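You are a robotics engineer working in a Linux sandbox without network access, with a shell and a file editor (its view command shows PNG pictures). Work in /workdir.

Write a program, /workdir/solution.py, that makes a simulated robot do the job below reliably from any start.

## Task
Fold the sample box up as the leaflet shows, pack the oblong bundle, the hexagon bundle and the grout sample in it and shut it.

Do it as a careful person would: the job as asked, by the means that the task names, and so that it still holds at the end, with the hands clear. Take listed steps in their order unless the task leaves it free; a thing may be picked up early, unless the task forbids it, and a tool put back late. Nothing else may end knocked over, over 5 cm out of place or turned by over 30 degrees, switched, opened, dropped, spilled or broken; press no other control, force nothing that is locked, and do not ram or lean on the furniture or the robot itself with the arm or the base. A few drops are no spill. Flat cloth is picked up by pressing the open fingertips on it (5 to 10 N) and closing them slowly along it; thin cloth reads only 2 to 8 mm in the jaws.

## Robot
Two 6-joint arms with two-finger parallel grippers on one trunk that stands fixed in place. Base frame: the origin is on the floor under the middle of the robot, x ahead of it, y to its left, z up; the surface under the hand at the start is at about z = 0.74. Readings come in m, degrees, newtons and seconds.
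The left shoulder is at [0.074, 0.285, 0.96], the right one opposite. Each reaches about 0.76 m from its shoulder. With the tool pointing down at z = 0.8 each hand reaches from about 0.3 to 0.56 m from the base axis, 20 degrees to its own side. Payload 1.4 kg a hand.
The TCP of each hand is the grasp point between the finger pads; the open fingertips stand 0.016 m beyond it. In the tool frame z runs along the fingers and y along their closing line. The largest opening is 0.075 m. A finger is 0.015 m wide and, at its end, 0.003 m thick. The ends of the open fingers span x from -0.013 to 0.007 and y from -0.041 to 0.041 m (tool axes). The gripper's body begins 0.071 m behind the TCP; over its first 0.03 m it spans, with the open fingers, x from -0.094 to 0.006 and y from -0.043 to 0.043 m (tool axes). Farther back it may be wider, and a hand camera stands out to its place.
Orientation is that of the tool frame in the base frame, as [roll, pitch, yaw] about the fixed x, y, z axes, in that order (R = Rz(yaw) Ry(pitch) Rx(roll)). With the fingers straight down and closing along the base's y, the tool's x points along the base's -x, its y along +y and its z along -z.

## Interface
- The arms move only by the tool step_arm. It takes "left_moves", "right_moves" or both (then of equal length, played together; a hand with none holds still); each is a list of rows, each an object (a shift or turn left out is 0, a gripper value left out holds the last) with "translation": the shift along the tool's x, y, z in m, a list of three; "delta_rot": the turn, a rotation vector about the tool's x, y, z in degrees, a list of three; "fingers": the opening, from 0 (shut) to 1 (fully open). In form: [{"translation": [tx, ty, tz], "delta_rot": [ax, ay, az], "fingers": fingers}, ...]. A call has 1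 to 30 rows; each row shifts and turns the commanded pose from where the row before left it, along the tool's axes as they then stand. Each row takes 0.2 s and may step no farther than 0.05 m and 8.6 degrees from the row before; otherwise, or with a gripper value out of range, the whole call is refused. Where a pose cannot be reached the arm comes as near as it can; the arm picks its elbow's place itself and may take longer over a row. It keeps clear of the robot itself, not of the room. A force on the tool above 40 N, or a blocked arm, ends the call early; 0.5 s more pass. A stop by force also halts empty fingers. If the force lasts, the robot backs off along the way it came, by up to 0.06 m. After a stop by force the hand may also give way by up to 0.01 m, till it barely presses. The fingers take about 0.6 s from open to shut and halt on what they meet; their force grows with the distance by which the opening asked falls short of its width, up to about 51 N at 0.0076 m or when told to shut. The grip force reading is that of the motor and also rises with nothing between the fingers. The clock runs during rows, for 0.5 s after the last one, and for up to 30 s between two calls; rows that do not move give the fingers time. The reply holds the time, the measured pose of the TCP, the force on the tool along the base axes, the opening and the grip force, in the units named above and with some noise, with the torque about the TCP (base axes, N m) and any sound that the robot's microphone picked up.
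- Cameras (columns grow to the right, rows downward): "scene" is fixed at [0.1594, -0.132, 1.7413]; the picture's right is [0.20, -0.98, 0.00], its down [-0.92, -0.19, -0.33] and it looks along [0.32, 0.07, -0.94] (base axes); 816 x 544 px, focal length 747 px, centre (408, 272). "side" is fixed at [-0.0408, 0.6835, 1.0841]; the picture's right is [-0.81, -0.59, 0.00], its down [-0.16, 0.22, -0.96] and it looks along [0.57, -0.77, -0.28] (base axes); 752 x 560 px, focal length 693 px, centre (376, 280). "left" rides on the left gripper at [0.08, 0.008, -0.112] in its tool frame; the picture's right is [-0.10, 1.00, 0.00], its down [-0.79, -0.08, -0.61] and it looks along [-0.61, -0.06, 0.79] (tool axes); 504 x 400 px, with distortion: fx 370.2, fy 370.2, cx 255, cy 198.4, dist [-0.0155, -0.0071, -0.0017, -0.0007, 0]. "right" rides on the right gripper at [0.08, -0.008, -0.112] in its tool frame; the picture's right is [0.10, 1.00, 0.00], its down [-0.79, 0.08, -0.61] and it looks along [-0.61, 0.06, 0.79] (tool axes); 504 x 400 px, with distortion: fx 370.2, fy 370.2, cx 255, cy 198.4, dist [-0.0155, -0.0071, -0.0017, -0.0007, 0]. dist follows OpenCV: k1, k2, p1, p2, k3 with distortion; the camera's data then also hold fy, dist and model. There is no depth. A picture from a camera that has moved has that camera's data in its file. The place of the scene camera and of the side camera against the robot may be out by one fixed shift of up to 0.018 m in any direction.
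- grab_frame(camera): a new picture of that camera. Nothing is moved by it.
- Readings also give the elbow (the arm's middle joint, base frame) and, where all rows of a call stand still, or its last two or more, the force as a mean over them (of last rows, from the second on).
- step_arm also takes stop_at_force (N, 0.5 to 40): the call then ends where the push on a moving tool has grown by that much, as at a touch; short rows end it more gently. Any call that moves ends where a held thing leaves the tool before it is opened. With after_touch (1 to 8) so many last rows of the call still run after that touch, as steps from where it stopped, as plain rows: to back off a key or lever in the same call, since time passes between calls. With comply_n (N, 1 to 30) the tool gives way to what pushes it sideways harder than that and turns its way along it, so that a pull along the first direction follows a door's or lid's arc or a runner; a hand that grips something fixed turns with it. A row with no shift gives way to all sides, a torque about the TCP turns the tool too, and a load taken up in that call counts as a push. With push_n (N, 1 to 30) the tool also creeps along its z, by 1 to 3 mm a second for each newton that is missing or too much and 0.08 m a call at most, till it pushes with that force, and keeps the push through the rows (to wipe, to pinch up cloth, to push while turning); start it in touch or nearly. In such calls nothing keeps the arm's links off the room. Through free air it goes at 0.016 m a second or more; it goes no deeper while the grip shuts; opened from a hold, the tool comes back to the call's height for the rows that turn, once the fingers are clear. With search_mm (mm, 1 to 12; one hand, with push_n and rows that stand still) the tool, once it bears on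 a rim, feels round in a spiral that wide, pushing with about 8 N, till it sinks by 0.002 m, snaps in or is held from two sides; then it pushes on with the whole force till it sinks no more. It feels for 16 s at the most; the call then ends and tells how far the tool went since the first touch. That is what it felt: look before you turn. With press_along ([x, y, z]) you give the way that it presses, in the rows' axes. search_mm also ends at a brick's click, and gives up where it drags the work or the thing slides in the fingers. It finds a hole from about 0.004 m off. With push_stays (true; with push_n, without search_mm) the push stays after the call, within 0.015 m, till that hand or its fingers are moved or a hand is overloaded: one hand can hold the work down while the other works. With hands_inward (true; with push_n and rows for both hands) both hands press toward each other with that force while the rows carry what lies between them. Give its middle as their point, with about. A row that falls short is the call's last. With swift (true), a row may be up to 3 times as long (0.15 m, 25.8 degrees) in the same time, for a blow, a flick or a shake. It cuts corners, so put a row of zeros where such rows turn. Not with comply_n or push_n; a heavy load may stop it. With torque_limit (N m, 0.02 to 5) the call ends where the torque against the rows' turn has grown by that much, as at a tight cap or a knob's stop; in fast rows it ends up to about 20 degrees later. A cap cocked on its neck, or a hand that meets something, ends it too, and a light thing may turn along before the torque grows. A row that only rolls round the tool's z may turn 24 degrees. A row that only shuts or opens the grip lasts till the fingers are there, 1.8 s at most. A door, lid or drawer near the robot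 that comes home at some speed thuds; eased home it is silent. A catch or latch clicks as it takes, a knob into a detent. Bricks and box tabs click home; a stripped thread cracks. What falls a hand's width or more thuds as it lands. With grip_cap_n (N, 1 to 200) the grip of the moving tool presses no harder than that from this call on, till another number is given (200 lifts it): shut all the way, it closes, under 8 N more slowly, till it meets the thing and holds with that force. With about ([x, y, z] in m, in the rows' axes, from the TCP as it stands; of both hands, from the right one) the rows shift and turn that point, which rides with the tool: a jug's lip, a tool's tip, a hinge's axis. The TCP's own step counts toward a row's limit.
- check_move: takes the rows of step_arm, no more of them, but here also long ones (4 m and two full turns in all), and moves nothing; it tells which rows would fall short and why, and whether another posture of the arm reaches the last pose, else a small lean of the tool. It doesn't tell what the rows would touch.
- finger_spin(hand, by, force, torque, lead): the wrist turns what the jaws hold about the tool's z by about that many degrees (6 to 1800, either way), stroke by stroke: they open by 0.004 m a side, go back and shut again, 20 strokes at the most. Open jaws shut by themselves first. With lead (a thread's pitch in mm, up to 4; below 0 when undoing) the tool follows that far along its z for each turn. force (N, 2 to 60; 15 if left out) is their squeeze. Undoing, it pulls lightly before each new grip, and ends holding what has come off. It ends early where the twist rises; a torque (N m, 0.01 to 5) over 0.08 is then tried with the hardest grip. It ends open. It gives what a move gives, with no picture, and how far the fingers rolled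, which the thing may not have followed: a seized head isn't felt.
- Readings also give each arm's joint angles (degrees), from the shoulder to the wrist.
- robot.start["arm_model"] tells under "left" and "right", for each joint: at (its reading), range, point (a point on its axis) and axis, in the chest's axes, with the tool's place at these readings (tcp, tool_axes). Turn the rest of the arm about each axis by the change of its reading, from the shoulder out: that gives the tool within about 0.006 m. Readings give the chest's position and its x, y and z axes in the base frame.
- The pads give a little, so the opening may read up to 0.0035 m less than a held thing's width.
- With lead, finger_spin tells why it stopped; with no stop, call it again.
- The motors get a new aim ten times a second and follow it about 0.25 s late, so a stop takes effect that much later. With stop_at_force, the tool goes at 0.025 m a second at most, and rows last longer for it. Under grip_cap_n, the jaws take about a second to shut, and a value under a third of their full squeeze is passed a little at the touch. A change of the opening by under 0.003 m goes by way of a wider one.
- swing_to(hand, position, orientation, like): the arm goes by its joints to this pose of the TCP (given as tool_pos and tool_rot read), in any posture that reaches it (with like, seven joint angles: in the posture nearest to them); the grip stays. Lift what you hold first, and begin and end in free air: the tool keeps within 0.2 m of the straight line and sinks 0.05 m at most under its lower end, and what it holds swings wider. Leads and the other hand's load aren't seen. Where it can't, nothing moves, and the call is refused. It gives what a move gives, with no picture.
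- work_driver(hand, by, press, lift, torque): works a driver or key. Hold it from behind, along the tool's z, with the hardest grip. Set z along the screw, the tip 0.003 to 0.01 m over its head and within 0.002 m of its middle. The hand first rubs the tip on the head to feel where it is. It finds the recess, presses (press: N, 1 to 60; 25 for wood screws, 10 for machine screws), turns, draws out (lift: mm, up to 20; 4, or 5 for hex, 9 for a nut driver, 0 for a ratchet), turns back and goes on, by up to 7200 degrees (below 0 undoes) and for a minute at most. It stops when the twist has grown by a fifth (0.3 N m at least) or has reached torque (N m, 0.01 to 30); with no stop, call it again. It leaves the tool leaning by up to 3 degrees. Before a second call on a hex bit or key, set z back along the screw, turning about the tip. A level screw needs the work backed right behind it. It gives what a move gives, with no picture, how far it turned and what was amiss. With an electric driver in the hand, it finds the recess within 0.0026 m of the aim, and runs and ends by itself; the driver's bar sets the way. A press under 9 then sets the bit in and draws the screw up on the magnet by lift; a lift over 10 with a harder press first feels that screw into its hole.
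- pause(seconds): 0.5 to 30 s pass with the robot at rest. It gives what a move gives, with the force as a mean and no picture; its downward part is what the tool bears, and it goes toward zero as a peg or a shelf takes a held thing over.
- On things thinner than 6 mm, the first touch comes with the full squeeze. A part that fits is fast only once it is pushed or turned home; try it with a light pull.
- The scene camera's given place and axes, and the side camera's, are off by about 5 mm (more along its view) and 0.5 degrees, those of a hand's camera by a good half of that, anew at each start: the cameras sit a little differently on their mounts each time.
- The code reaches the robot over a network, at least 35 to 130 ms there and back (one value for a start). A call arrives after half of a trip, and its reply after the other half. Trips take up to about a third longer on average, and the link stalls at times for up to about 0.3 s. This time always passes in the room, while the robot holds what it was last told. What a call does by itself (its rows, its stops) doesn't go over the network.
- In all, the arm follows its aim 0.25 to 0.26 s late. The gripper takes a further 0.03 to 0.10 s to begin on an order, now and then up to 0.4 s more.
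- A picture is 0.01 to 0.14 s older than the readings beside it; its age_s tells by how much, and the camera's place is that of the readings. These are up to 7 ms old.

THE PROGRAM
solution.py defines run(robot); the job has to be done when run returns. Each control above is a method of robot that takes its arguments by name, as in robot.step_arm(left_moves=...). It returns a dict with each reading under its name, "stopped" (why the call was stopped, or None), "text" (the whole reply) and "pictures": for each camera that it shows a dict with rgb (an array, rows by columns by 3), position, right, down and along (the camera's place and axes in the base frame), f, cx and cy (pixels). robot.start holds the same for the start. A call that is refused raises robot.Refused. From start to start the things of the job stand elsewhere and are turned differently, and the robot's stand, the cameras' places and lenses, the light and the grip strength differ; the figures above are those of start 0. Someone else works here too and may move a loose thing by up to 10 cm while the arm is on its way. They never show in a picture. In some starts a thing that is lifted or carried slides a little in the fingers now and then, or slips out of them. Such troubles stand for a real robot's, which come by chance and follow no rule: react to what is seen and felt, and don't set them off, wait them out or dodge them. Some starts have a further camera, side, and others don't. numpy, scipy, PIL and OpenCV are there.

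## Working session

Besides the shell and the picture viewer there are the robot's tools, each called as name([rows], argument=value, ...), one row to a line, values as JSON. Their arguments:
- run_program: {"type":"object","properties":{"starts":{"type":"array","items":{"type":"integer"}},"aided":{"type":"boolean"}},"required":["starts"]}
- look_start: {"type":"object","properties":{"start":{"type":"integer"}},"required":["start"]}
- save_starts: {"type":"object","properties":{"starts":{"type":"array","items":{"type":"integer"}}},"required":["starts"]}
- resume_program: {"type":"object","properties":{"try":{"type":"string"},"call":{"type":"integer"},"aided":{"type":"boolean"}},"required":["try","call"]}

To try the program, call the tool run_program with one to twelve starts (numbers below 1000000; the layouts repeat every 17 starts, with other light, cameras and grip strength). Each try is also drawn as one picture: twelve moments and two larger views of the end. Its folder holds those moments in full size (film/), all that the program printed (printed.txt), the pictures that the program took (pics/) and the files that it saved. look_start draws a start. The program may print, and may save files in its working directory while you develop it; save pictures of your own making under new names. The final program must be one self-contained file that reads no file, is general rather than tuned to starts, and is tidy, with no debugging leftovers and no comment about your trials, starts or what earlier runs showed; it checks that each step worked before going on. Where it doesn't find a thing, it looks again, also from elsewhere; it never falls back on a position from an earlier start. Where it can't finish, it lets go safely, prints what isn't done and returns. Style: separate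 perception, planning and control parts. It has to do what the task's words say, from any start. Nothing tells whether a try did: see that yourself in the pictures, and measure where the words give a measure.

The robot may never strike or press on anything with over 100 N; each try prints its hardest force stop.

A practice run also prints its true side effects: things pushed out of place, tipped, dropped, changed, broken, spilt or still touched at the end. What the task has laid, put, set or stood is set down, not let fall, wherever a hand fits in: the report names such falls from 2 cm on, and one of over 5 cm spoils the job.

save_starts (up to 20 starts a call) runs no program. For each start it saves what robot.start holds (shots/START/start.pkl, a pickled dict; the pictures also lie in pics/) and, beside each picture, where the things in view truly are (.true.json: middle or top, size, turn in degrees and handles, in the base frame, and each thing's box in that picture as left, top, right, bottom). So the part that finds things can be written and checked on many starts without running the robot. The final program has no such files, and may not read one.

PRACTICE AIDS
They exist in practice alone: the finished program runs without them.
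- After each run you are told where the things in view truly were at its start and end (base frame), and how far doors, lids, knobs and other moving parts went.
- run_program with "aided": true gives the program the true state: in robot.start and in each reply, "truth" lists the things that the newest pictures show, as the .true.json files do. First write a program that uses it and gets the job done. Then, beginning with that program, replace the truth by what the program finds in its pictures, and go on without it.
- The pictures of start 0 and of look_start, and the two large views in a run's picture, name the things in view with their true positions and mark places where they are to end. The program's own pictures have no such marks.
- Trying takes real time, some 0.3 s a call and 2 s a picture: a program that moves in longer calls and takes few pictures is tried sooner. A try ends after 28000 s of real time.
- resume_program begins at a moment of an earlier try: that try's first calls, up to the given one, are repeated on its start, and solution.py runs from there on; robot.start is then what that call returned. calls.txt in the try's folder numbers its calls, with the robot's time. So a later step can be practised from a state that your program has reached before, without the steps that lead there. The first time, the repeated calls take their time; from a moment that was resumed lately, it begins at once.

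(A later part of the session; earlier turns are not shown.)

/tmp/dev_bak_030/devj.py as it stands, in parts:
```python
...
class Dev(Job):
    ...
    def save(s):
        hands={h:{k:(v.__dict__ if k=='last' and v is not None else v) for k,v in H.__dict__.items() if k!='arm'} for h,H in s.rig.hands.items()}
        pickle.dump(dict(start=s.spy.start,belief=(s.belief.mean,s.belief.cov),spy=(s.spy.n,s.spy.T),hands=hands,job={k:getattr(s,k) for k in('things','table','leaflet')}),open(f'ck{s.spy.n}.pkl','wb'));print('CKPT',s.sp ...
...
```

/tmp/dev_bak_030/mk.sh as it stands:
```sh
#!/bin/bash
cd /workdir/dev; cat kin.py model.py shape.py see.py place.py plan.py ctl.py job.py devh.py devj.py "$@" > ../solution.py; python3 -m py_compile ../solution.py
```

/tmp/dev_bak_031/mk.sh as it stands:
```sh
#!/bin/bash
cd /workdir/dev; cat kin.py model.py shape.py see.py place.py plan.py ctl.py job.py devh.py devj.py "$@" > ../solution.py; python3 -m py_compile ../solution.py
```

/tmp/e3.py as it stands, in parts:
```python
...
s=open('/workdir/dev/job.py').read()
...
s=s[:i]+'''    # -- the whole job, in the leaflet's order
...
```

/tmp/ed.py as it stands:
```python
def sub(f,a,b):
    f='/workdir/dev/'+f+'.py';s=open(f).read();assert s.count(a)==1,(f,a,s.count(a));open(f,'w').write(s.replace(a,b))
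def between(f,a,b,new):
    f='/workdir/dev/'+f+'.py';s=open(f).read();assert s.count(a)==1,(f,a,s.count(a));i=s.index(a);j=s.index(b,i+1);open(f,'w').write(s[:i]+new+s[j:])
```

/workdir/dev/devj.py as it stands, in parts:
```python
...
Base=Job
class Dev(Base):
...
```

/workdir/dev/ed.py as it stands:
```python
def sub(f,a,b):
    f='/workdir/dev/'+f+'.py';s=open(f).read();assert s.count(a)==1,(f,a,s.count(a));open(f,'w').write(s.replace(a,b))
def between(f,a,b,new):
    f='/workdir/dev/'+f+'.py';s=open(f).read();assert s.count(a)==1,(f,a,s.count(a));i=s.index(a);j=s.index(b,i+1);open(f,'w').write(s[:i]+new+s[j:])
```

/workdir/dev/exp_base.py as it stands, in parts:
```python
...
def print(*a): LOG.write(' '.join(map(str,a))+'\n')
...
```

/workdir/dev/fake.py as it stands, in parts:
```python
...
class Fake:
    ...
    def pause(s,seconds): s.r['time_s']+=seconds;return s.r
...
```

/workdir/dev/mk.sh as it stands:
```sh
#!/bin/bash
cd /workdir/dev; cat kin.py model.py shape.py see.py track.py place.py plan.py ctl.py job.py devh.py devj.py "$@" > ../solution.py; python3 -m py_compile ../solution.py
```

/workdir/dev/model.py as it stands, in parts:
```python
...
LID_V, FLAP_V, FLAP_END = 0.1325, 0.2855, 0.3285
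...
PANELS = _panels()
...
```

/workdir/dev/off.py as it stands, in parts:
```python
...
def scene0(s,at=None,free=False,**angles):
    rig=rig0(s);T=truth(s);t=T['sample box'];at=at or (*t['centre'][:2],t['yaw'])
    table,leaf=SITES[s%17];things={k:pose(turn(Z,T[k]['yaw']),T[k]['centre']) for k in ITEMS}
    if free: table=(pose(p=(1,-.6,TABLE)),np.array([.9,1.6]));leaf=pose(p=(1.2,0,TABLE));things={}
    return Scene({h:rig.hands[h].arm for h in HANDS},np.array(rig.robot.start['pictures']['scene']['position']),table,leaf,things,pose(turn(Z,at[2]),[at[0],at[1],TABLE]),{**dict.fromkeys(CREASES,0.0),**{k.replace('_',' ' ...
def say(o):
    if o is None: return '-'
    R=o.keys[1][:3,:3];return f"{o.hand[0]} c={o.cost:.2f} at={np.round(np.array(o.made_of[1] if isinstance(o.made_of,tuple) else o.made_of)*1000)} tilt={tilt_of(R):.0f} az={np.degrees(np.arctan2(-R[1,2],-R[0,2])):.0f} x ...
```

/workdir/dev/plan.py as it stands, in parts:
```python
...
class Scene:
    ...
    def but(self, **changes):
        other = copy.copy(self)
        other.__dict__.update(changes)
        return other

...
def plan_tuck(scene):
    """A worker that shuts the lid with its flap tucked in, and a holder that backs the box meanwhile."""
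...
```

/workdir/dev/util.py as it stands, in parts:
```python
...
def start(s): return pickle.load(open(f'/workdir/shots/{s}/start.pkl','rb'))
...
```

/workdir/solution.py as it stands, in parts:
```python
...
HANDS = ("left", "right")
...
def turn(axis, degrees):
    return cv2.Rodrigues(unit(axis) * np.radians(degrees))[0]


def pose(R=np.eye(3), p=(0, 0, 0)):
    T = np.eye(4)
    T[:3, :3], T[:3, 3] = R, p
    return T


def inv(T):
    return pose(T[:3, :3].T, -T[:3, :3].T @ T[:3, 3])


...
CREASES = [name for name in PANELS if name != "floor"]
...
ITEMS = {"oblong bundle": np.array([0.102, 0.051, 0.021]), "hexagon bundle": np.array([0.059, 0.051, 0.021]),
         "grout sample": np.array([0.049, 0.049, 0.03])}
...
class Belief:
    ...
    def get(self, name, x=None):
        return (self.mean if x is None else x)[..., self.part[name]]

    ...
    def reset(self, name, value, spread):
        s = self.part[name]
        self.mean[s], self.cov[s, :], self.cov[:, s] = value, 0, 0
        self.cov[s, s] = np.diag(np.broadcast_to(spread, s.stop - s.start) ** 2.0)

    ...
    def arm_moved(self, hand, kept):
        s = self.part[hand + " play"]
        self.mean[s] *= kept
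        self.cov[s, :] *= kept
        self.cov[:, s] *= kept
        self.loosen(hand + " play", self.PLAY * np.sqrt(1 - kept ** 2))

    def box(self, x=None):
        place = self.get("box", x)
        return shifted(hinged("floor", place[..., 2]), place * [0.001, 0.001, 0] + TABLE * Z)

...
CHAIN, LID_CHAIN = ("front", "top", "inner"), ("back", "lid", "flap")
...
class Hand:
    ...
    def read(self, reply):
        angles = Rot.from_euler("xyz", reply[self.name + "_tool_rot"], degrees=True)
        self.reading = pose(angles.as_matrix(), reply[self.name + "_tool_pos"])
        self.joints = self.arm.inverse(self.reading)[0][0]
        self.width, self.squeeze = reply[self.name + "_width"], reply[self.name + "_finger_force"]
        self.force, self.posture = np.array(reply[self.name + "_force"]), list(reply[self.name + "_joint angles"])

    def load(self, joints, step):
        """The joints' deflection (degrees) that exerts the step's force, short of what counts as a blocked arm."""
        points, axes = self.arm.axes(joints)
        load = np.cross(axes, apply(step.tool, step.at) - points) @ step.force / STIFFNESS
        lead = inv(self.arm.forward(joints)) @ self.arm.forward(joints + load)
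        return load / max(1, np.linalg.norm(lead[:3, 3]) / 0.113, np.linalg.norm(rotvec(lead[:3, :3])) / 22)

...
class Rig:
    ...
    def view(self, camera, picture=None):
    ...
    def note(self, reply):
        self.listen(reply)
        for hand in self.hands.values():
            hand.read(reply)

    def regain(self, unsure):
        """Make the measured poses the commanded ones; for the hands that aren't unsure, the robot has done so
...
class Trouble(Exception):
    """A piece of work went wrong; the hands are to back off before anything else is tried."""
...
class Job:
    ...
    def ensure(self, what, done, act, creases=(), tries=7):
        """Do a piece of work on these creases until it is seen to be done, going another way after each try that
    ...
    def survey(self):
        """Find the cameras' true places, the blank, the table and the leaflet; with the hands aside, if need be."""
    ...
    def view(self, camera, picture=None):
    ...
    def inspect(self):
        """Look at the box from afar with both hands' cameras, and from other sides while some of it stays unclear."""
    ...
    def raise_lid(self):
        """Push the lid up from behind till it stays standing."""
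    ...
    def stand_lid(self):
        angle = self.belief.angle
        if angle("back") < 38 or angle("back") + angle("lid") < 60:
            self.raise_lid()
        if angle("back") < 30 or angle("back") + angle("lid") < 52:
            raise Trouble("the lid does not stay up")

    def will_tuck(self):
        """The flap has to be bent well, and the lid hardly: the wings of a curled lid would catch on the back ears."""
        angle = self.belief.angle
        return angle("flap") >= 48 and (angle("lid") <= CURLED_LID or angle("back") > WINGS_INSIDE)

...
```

View /tmp/m.png

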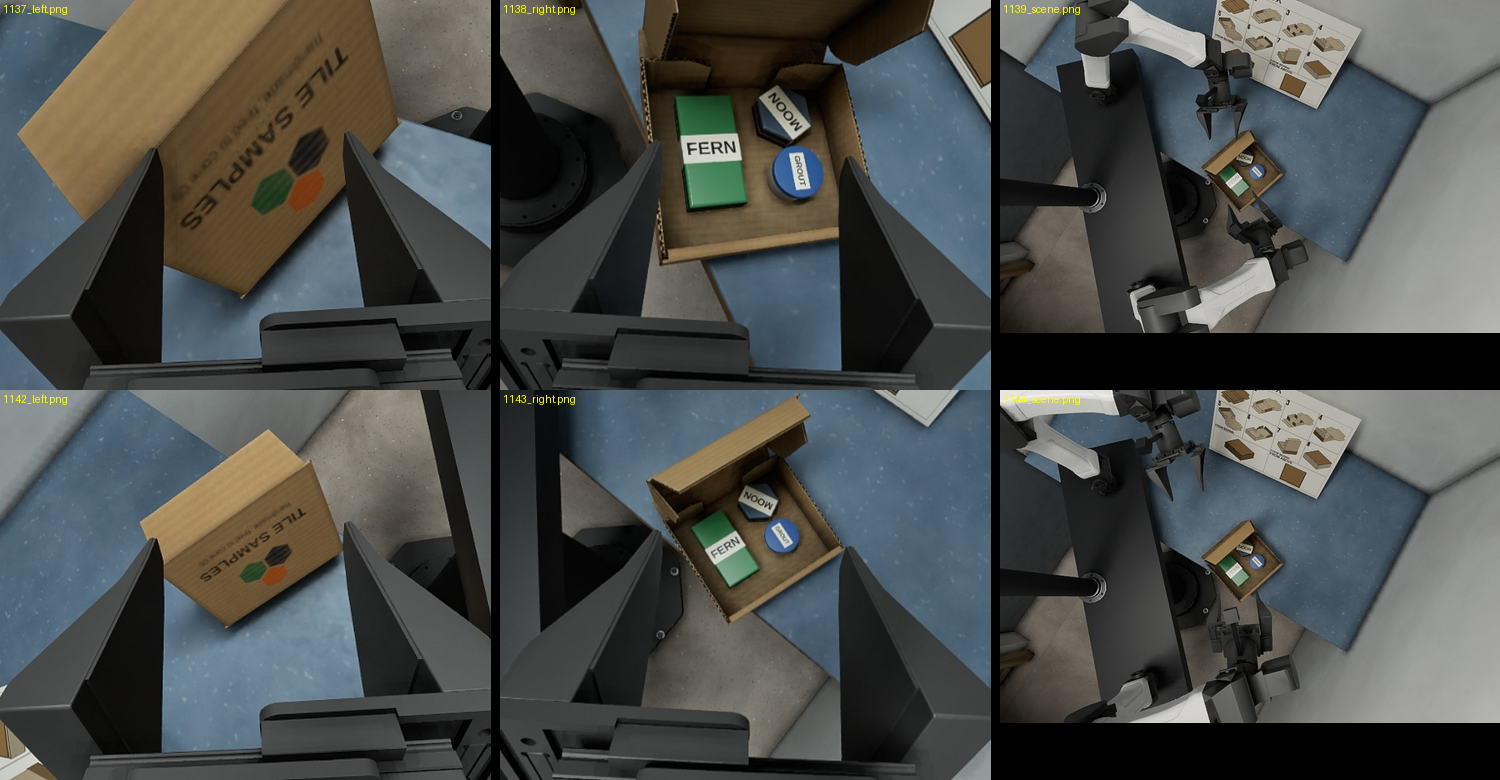

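```bash
cd /workdir; ls runs/056_start158/pics | grep scene.png | awk -F_ '$1>1140' | sort -n | tr '\n' ' '; echo; sed -n '1125,1210p' runs/056_start158/calls.txt | sed 's/ s step_arm//; s/ s grab_frame/g/; s/ s check_move/c/' | tr '\n' '|'; python3 - <<'E'
import glob
from PIL import Image,ImageDraw
r='runs/056_start158/'
fs=sorted([f for f in glob.glob(r+'pics/*_scene.png') if int(f.split('/')[-1].split('_')[0])>1145],key=lambda f:int(f.split('/')[-1].split('_')[0]))[:8]
M=Image.new('RGB',(1500,1080))
for i,f in enumerate(fs):
    im=Image.open(f).crop((250,130,530,370)).resize((375,320));ImageDraw.Draw(im).text((3,3),f.split('/')[-1],fill=(255,255,0));M.paste(im,(i%4*375,i//4*320))
for i,f in enumerate(sorted(glob.glob(r+'film/*'))[6:9]):
    im=Image.open(f).convert('RGB');im.thumbnail((500,440));M.paste(im,(i*500,640))
M.crop((0,0,1500,980)).save('/tmp/m.png')
E
```

```text
1144_scene.png 1149_scene.png 1161_scene.png 1166_scene.png 1202_scene.png 1208_scene.png 1213_scene.png 1244_scene.png 1250_scene.png 1255_scene.png 1285_scene.png 1291_scene.png 1296_scene.png 1325_scene.png 1331_scene.png 1336_scene.png 1364_scene.png 1370_scene.png 1375_scene.png 1403_scene.png 1409_scene.png 1414_scene.png 1442_scene.png 1448_scene.png 
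1125 1597.3g|1126 1597.4g|1127 1602.1c|1128 1605.6|1129 1605.8g|1130 1605.9g|1131 1606.1g|1132 1612.0|1133 1613.3|1134 1614.4|1135 1615.4|1136 1616.5|1137 1617.6|1138 1618.6|1139 1619.7|1140 1620.8|1141 1621.8|1142 1622.7|1143 1623.7|1144 1624.8|1145 1625.8|1146 1626.9|1147 1628.0|1148 1629.0|1149 1630.1|1150 1631.2|1151 1632.2|1152 1633.3|1153 1634.4|1154 1635.5|1155 1636.5|1156 1637.4|1157 1638.2|1158 1639.0|1159 1639.9|1160 1646.5 s pause|1161 1650.2|1162 1652.1|1163 1652.5c|1164 1655.3|1165 1655.5g|1166 1655.6g|1167 1655.8g|1168 1660.9|1169 1661.2c|1170 1662.7|1171 1662.8g|1172 1663.0g|1173 1663.2g|1174 1668.0c|1175 1670.2|1176 1670.4g|1177 1670.5g|1178 1670.7g|1179 1672.7|1180 1674.0|1181 1675.0|1182 1676.0|1183 1677.1|1184 1678.2|1185 1679.2|1186 1680.3|1187 1681.3|1188 1682.4|1189 1683.4|1190 1684.5|1191 1685.5|1192 1686.6|1193 1687.6|1194 1688.6|1195 1689.7|1196 1690.7|1197 1691.8|1198 1692.8|1199 1693.9|1200 1695.0|1201 1695.8|1202 1702.4 s pause|1203 1705.9|1204 1707.8|1205 1708.1c|1206 1709.8|1207 1709.9g|1208 1710.1g|1209 1710.2g|1210 1714.8|
```

View /tmp/m.png

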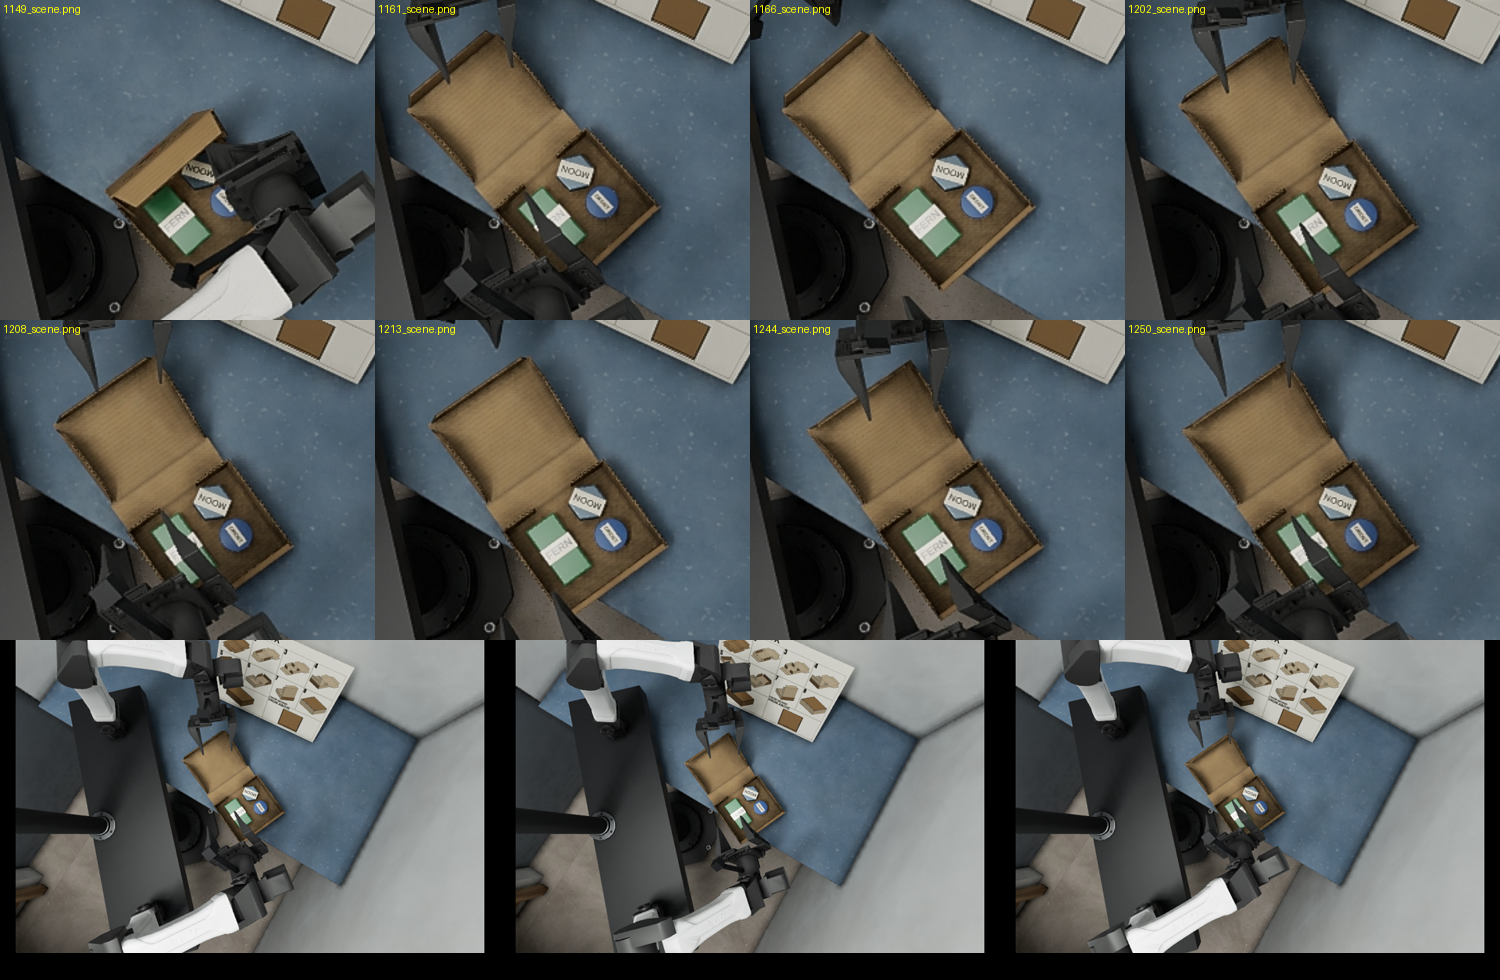

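save_starts(starts=[158])

```text
shots/158: start.pkl, pics/000_scene.true.json, pics/000_right.true.json, pics/000_left.true.json, pics/000_side.true.json
```

```bash
cd /workdir; sed -n '25,155p;176,222p' dev/ctl.py | cut -c1-170; head -8 dev/devj.py | cut -c1-200; cd dev; cat > t11.py <<'E'
from off import *
done=dict(near=90,far=90,near_front_ear=88,far_front_ear=88,near_back_ear=85,far_back_ear=85,front=89.5,top=89,inner=90,near_wing=95,far_wing=95)
print(PANELS['near wing'][3]*1000,PANELS['near back ear'][3]*1000,LID_V,FLAP_V)
for at in ((0.38,-0.11,10),(0.419,-0.058,21)):
    for b,l,f in ((31,19,67),(22,18,64)):
        sc=scene0(5,at,back=b,lid=l,flap=f,**done).but(things={})
        c,w,h=plan_tuck(sc);print(at,b,l,f,'tuck %.2f'%c,say(w))
E
python3 t11.py
```

```text
        mix = lambda a, b: a + (b - a) * share
        fingers = other.fingers if None in (self.fingers, other.fingers) else mix(self.fingers, other.fingers)
        return Step(blend(self.tool, other.tool, share), mix(self.force, other.force), mix(self.at, other.at), fingers)


class Hand:
    """One arm: turns true poses into commands, making up for its joints' offsets, friction and softness."""

    def __init__(self, name, arm, reading):
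        self.name, self.arm = name, arm
        self.read(reading)
        self.command, self.aimed, self.way = self.reading, self.joints, np.zeros(6)
        self.lag = np.array([-FRICTION_LAG, FRICTION_LAG])
        self.trim = np.zeros(6)
        self.last, self.asked = None, 1.0

    def read(self, reply):
        angles = Rot.from_euler("xyz", reply[self.name + "_tool_rot"], degrees=True)
        self.reading = pose(angles.as_matrix(), reply[self.name + "_tool_pos"])
        self.joints = self.arm.inverse(self.reading)[0][0]
        self.width, self.squeeze = reply[self.name + "_width"], reply[self.name + "_finger_force"]
        self.force, self.posture = np.array(reply[self.name + "_force"]), list(reply[self.name + "_joint angles"])

    def load(self, joints, step):
        """The joints' deflection (degrees) that exerts the step's force, short of what counts as a blocked arm."""
        points, axes = self.arm.axes(joints)
        load = np.cross(axes, apply(step.tool, step.at) - points) @ step.force / STIFFNESS
        lead = inv(self.arm.forward(joints)) @ self.arm.forward(joints + load)
        return load / max(1, np.linalg.norm(lead[:3, 3]) / 0.113, np.linalg.norm(rotvec(lead[:3, :3])) / 22)

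    def force_for(self, shift):
        """The force that would bend the arm so far at the last step's point."""
        points, axes = self.arm.axes(self.joints)
        levers = np.cross(axes, apply(self.last.tool, self.last.at) - points)
        return np.linalg.solve(levers.T / np.degrees(STIFFNESS) @ levers + 0.0003 * np.eye(3), shift)

    def row(self, step, error):
        true = self.arm.inverse(step.tool)[0][0]
        joints = true - error
        change = joints - self.aimed
        self.way = np.clip(self.way + change / 0.15, -1, 1)
        self.trim *= np.exp(-np.abs(change) / 3)
        self.aimed, self.last = joints, step
        lead = self.lag[0] + (self.lag[1] - self.lag[0]) * (self.way + 1) / 2
        limits = self.arm.range
        goal = np.clip(joints + lead + self.trim + self.load(true, step), limits[:, 0] + 0.3, limits[:, 1] - 0.3)
        return self.arm.forward(goal)


class Rig:
    """The robot with what it believes: moves both arms along true poses and takes pictures."""

    def __init__(self, robot):
        self.robot, start = robot, robot.start
        chest = pose(np.array(start["chest axes"]).T, start["chest position"])
        self.hands = {h: Hand(h, Arm(start["arm_model"][h], chest), start) for h in HANDS}
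        self.casts = dict.fromkeys(("scene", *HANDS), (-1, None))
        mounts = {h: inv(self.hands[h].reading) @ View(h, start["pictures"][h]).given for h in HANDS}
        self.belief = Belief({h: self.hands[h].arm for h in HANDS}, mounts)
        self.clicks, self.bumps, self.unsure = 0, 0, set()

    def tool(self, name):
        hand = self.hands[name]
        return hand.arm.forward(hand.joints + self.belief.joint_error(name))

    def view(self, camera, picture=None):
        if picture is None:
            reply = self.robot.grab_frame(camera=camera)
            self.listen(reply)
            picture = reply["pictures"][camera]
        if self.casts[camera][0] < 12000:
            self.casts[camera] = max(self.casts[camera], View(camera, picture).cast(), key=lambda cast: cast[0])
        view = View(camera, picture, cast=self.casts[camera][1])
        if camera in HANDS:
            view.joints = self.hands[camera].arm.inverse(view.given @ inv(self.belief.mounts[camera]))[0][0]
        return view

    def _fill(self, ways, speed):
        """Steps at the rows' pace, blended between the given ones; a shorter way waits at its end."""
        before = {name: self.hands[name].last or Step(self.tool(name)) for name in ways}
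        steps = {name: [] for name in ways}
        for k in range(max(map(len, ways.values()))):
            after = {name: way[min(k, len(way) - 1)] for name, way in ways.items()}
            count = int(np.ceil(max(before[name].rows_to(after[name], speed) for name in ways) - 1e-6))
            for name in ways:
                steps[name] += [before[name].toward(after[name], (i + 1) / count) for i in range(count)]
            before = after
        return steps

    def move(self, speed=0.15, options=None, **ways):
        """Move one hand or both through their steps. Tells why the move was stopped, if it was."""
        steps = self._fill({name: [s if isinstance(s, Step) else Step(s) for s in (way if isinstance(way, list) else [way])]
                            for name, way in ways.items()}, speed)
        goals, before = {}, {name: self.hands[name].joints for name in steps}
        for name, way in steps.items():
            hand, error = self.hands[name], self.belief.joint_error(name)
            goals[name] = [(hand.row(step, error), step.fingers) for step in way]
        stop = self._send(goals, options or {})
        for name in steps:
            self.belief.arm_moved(name, float(np.exp(-np.abs(self.hands[name].joints - before[name]).max() / 40)))
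        return stop

    def _send(self, goals, options):
        rows = {name: [] for name in goals}
        for goal in zip(*goals.values()):
            deltas = [inv(self.hands[name].command) @ T for name, (T, _) in zip(goals, goal)]
            parts = int(max(max(np.linalg.norm(D[:3, 3]) / 0.049, np.linalg.norm(rotvec(D[:3, :3])) / 8.5) for D in deltas)) + 1
            for name, (T, fingers) in zip(goals, goal):
                hand = self.hands[name]
                origin = hand.command
                if fingers is not None and (abs(fingers - hand.asked) * OPEN > 0.0031 or fingers in (0, 1)):
                    hand.asked = float(0 if fingers < 0.042 else 1 if fingers > 0.958 else fingers)
                for i in range(parts):
                    target = blend(origin, T, (i + 1) / parts)
                    D, hand.command = inv(hand.command) @ target, target
                    rows[name].append(as_row(D, hand.asked))
        for first in range(0, len(next(iter(rows.values()))), 30):
            stop = self.heed(self.robot.step_arm(**{n + "_moves": r[first:first + 30] for n, r in rows.items()}, **options), goals)
            if stop:
                return stop
        return None

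    def heed(self, reply, moved=()):
        """Take in the reply to a call that moved these hands. Tells why it was cut short, if it was."""
        self.note(reply)
        stop = reply["stopped"] or ("out of reach" if "out of reach" in reply["text"] else None)
        if stop:
            self.bumps += not reply["stopped"]
            self.regain(set(HANDS) - set(moved if "is now the measured one" in reply["text"] else ()))
        return stop

    def note(self, reply):
        self.listen(reply)
        for hand in self.hands.values():
            hand.read(reply)

    def regain(self, unsure):
        """Make the measured poses the commanded ones; for the hands that aren't unsure, the robot has done so already."""
        self.unsure = set(unsure)
        for hand in self.hands.values():
            hand.command = hand.reading
        for name, hand in self.hands.items():
            if name in self.unsure:
                angles = Rot.from_matrix(hand.command[:3, :3]).as_euler("xyz", degrees=True).tolist()
                with contextlib.suppress(self.robot.Refused):
                    self.note(self.robot.swing_to(hand=name, position=hand.command[:3, 3].tolist(), orientation=angles, like=hand.posture))
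                    self.unsure.discard(name)
            hand.aimed, hand.way, hand.trim, hand.last = hand.joints, np.zeros(6), np.zeros(6), Step(self.tool(name))

    def learn_friction(self, name):
        """After a free move: what each joint still lacks tells its friction in the direction it came from."""
        hand = self.hands[name]
        lack = np.clip(hand.aimed - hand.joints + hand.trim, -0.6, 0.6)
        hand.lag += 0.3 * lack * np.array([hand.way < -0.99, hand.way > 0.99])
        hand.trim -= 0.3 * lack * (np.abs(hand.way) > 0.99)

    def miss(self, name, point=(0, 0, TIP)):
        return apply(self.hands[name].last.tool, point) - apply(self.tool(name), point)

    def settle(self, *names, within=0.0015, tries=3):
        """Nudge the joints that rest off their aim until the fingertips are where they were sent."""
        for _ in range(tries):
            goals = {}
            for name in names:
                if np.linalg.norm(self.miss(name)) > within:
                    hand, error = self.hands[name], self.belief.joint_error(name)
                    hand.row(hand.last, error)
                    lack = hand.aimed - hand.joints
                    lack = np.clip(lack, -1, 1) * (np.abs(lack) > 0.08)
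                    same = np.sign(lack) * hand.way > 0.5
                    hand.trim += np.where(same, lack, 0.3 * lack)
                    hand.way = np.where(same | (lack == 0), hand.way, np.clip(hand.way + 1.4 * np.sign(lack), -1, 1))
                    goals[name] = [(hand.row(hand.last, error), None)]
            if not goals:
                return
            self._send(goals, {})

def say(o):
    if o is None: return '-'
    R=o.keys[1][:3,:3];return f"{o.hand[0]} c={o.cost:.2f} at={np.round(np.array(o.made_of[1] if isinstance(o.made_of,tuple) else o.made_of)*1000)} tilt={tilt_of(R):.0f} az={np.degrees(np.arctan2(-R[1
import os,glob
Base=Job
class Dev(Base):
    def __init__(s,robot):
[[ -87.5  279.5]
 [-130.5  262.5]
 [-130.5  186.5]
 [-120.5  165.5]
 [-109.5  150.5]
 [ -98.5  141.5]
 [ -87.5  138.5]] [[ -94.5  136. ]
 [-131.5  136. ]
 [-141.   116. ]
 [-141.    78. ]
 [ -94.5   78. ]] 0.1325 0.2855
(0.38, -0.11, 10) 31 19 67 tuck 0.50 r c=0.41 at=0.0 tilt=21 az=-180 x=180
(0.38, -0.11, 10) 22 18 64 tuck 0.80 r c=0.70 at=0.0 tilt=21 az=-180 x=180
(0.419, -0.058, 21) 31 19 67 tuck 0.84 r c=0.71 at=0.0 tilt=28 az=-180 x=180
(0.419, -0.058, 21) 22 18 64 tuck 1.25 r c=1.11 at=0.0 tilt=28 az=-180 x=180
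```

```bash
cd /workdir; python3 - <<'E'
exec(open('/workdir/dev/ed.py').read())
between('job','''    def stand_lid(self):''','''    def will_tuck(self):''','''    def stand_lid(self):
        """A lid that has been laid flat again springs back farther, but it can be pulled over from there too."""
        angle = self.belief.angle
        if angle("back") < 38 or angle("back") + angle("lid") < 60:
            self.raise_lid()
        if angle("back") + angle("lid") < (32 if self.whim else 52):
            raise Trouble("the lid does not stay up")

''')
E
cat > dev/x_resume.py <<'E'

SPOIL=False
class Proxy:
    def __init__(s,r,st): s.r=r;s.start=st
    def __getattr__(s,k): return getattr(s.r,k)
class Res(Dev):
    spoilt=not SPOIL
    def tuck(s):
        global tuck_stations
        real=tuck_stations
        if not s.spoilt:
            print('TEST spoiling');s.spoilt=True
            def tuck_stations(*a):
                pull,over,tuck,press=real(*a);return pull,[],[],press[-3:]
            try: return Base.tuck(s)
            finally: tuck_stations=real
        Dev.tuck(s)
def run(robot):
    st=pickle.loads(gzip.decompress(base64.b64decode(START)));st['truth']=[dict(name='none')]
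    J=Res(Proxy(robot,st));J.survey()
    J.rig.note(J.spy.pause(seconds=.5));J.rig.regain(HANDS)
    for h in HANDS: J.belief.arm_moved(h,0.)
    for c in ('scene',*HANDS): J.rig.view(c)
    T=J.spy.T;t=T['sample box'];J.belief.reset('box',np.array([*1000*np.array(t['centre'][:2]),t['yaw']]),[5,5,1])
    D={'near':90,'far':90,'front':89.5,'top':89,'inner':90,'back':56,'lid':24,'flap':60,'near wing':98,'far wing':98}
    for c in CREASES: J.belief.reset(c,T[c]['now'] if c in T else D.get(c,88),1 if c not in LID_CHAIN else 4)
    J.belief.locked.update(['front','top','inner','near','far','near front ear','far front ear'])
    for n in ITEMS:
        if n in T: J.packed[n]=inv(J.belief.box())@pose(turn(Z,T[n]['yaw']),T[n]['centre'])
    J.inspect();J.whim=1;J.inspect()
    try: J.ensure("shutting the lid", J.is_shut, J.shut, LID_CHAIN, 3)
    except Failure as e: print('FAILED')
E
python3 - <<'E'
import pickle,gzip,base64
st=pickle.load(open('/workdir/shots/158/start.pkl','rb'));st['pictures'].pop('side',None)
b=base64.b64encode(gzip.compress(pickle.dumps(st))).decode();print(len(b))
open('/workdir/dev/x_start158.py','w').write('\nimport base64\nSTART=%r\n'%b)
E
dev/mk.sh x_resume.py x_start158.py; ls -la solution.py; sed -n '997,1010p' runs/056_start158/calls.txt | tr '\n' '|'; grep -n "def arm_moved" -A10 dev/*.py | cut -c1-160
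```

```text
1853796
-rw-r--r-- 1 agent agent 2023766 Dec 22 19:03 solution.py
997 1398.4 s step_arm|998 1399.2 s step_arm|999 1405.8 s pause|1000 1409.5 s step_arm|1001 1411.4 s step_arm|1002 1411.9 s check_move|1003 1418.6 s step_arm|1004 1419.9 s step_arm|1005 1420.0 s grab_frame|1006 1420.2 s grab_frame|1007 1420.3 s grab_frame|1008 1424.3 s check_move|1009 1430.2 s step_arm|1010 1430.3 s grab_frame|dev/see.py:178:    def arm_moved(self, hand, kept):
dev/see.py-179-        s = self.part[hand + " play"]
dev/see.py-180-        self.mean[s] *= kept
dev/see.py-181-        self.cov[s, :] *= kept
dev/see.py-182-        self.cov[:, s] *= kept
dev/see.py-183-        self.loosen(hand + " play", self.PLAY * np.sqrt(1 - kept ** 2))
dev/see.py-184-
dev/see.py-185-    def box(self, x=None):
dev/see.py-186-        place = self.get("box", x)
dev/see.py-187-        return shifted(hinged("floor", place[..., 2]), place * [0.001, 0.001, 0] + TABLE * Z)
dev/see.py-188-
```

```bash
cd /workdir; sed -i 's/< (32 if self.whim else 52):/< 32:/' dev/job.py; dev/mk.sh x_resume.py x_start158.py; sync
```

```text
(no output)
```

resume_program(try="056_start158", call=1001, aided=true)

```text
start 158: the program ran to its end; ended at 1761 s after 342 calls; force stops 1, the hardest at 40 N; side effects: none; picture: runs/058_start158/film.png
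truly, at the start (base frame, m): sample box middle [0.359, 0.128, 0.741], turned 54.0 degrees; oblong bundle middle [0.662, 0.043, 0.75], turned -24.0 degrees; sample box inside top [0.358, 0.129, 0.743], turned 54.0 degrees; hexagon bundle middle [0.569, -0.095, 0.75], turned 142.0 degrees; grout sample middle [0.526, -0.173, 0.755], turned 129.0 degrees; sample box back wall middle [0.272, 0.19, 0.741], turned to -0.0 degrees (shut 90.0, open 0.0); sample box right side middle [0.428, 0.222, 0.741], turned to 0.0 degrees (shut 90.0, open 0.0); sample box right back ear middle [0.341, 0.285, 0.741], turned to 0.0 degrees (shut 90.0, open 0.0); sample box front wall middle [0.446, 0.065, 0.741], turned to -0.0 degrees (shut 90.0, open 0.0); sample box lid middle [0.19, 0.25, 0.741], turned to 0.0 degrees (shut 90.0, open 0.0); sample box right front ear middle [0.515, 0.159, 0.741], turned to -0.0 degrees (shut 90.0, open 0.0); sample box left side middle [0.291, 0.033, 0.741], turned to 0.0 degrees (shut 90.0, open 0.0); sample box left back ear middle [0.204, 0.095, 0.741], turned to 0.0 degrees (shut 90.0, open 0.0); sample box right lid wing middle [0.25, 0.339, 0.741], turned to 0.0 degrees (shut 90.0, open 0.0); sample box wall top middle [0.47, 0.048, 0.741], turned to -0.0 degrees (shut 90.0, open 0.0); sample box left front ear middle [0.378, -0.03, 0.741], turned to -0.0 degrees (shut 90.0, open 0.0)
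truly, at the end (base frame, m): sample box middle [0.423, -0.1, 0.741], turned 23.0 degrees; oblong bundle middle [0.383, -0.104, 0.753], turned -67.0 degrees; sample box inside top [0.422, -0.099, 0.743], turned 23.0 degrees; hexagon bundle middle [0.441, -0.044, 0.753], turned 54.0 degrees; grout sample middle [0.464, -0.102, 0.758], turned -67.0 degrees; sample box wall top middle [0.453, -0.173, 0.793], turned to 88.3 degrees (shut 90.0, open 0.0); sample box inner wall middle [0.452, -0.169, 0.768], turned to 90.9 degrees (shut 90.0, open 0.0); sample box front wall middle [0.454, -0.176, 0.767], turned to 89.4 degrees (shut 90.0, open 0.0); sample box left front ear middle [0.396, -0.197, 0.767], turned to 89.6 degrees (shut 90.0, open 0.0); sample box right front ear middle [0.511, -0.148, 0.767], turned to 89.6 degrees (shut 90.0, open 0.0); sample box left side middle [0.338, -0.136, 0.767], turned to 89.4 degrees (shut 90.0, open 0.0); sample box right side middle [0.507, -0.065, 0.767], turned to 89.3 degrees (shut 90.0, open 0.0); sample box lid flap middle [0.347, 0.081, 0.914], turned to 71.9 degrees (shut 90.0, open 0.0); sample box left back ear middle [0.334, -0.052, 0.767], turned to 88.4 degrees (shut 90.0, open 0.0); sample box right back ear middle [0.45, -0.003, 0.767], turned to 88.3 degrees (shut 90.0, open 0.0); sample box back wall middle [0.383, -0.006, 0.756], turned to 35.1 degrees (shut 90.0, open 0.0)
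truly, parts that move: sample box back wall turns from 90 (shut) to 0 (open) degrees: -0 at the start, -0.8 to 90.5 on the way, 35.1 at the end; sample box right side turns from 90 (shut) to 0 (open) degrees: 0 at the start, 0 to 147.7 on the way, 89.3 at the end; sample box right back ear turns from 90 (shut) to 0 (open) degrees: 0 at the start, -31.8 to 149.7 on the way, 88.3 at the end; sample box front wall turns from 90 (shut) to 0 (open) degrees: -0 at the start, -0.3 to 90.6 on the way, 89.4 at the end; sample box lid turns from 90 (shut) to 0 (open) degrees: 0 at the start, -0.5 to 88 on the way, 20.6 at the end; sample box right front ear turns from 90 (shut) to 0 (open) degrees: -0 at the start, -31.8 to 150.3 on the way, 89.6 at the end; sample box left side turns from 90 (shut) to 0 (open) degrees: 0 at the start, 0 to 151.6 on the way, 89.4 at the end; sample box left back ear turns from 90 (shut) to 0 (open) degrees: 0 at the start, -47.6 to 149.8 on the way, 88.4 at the end
```

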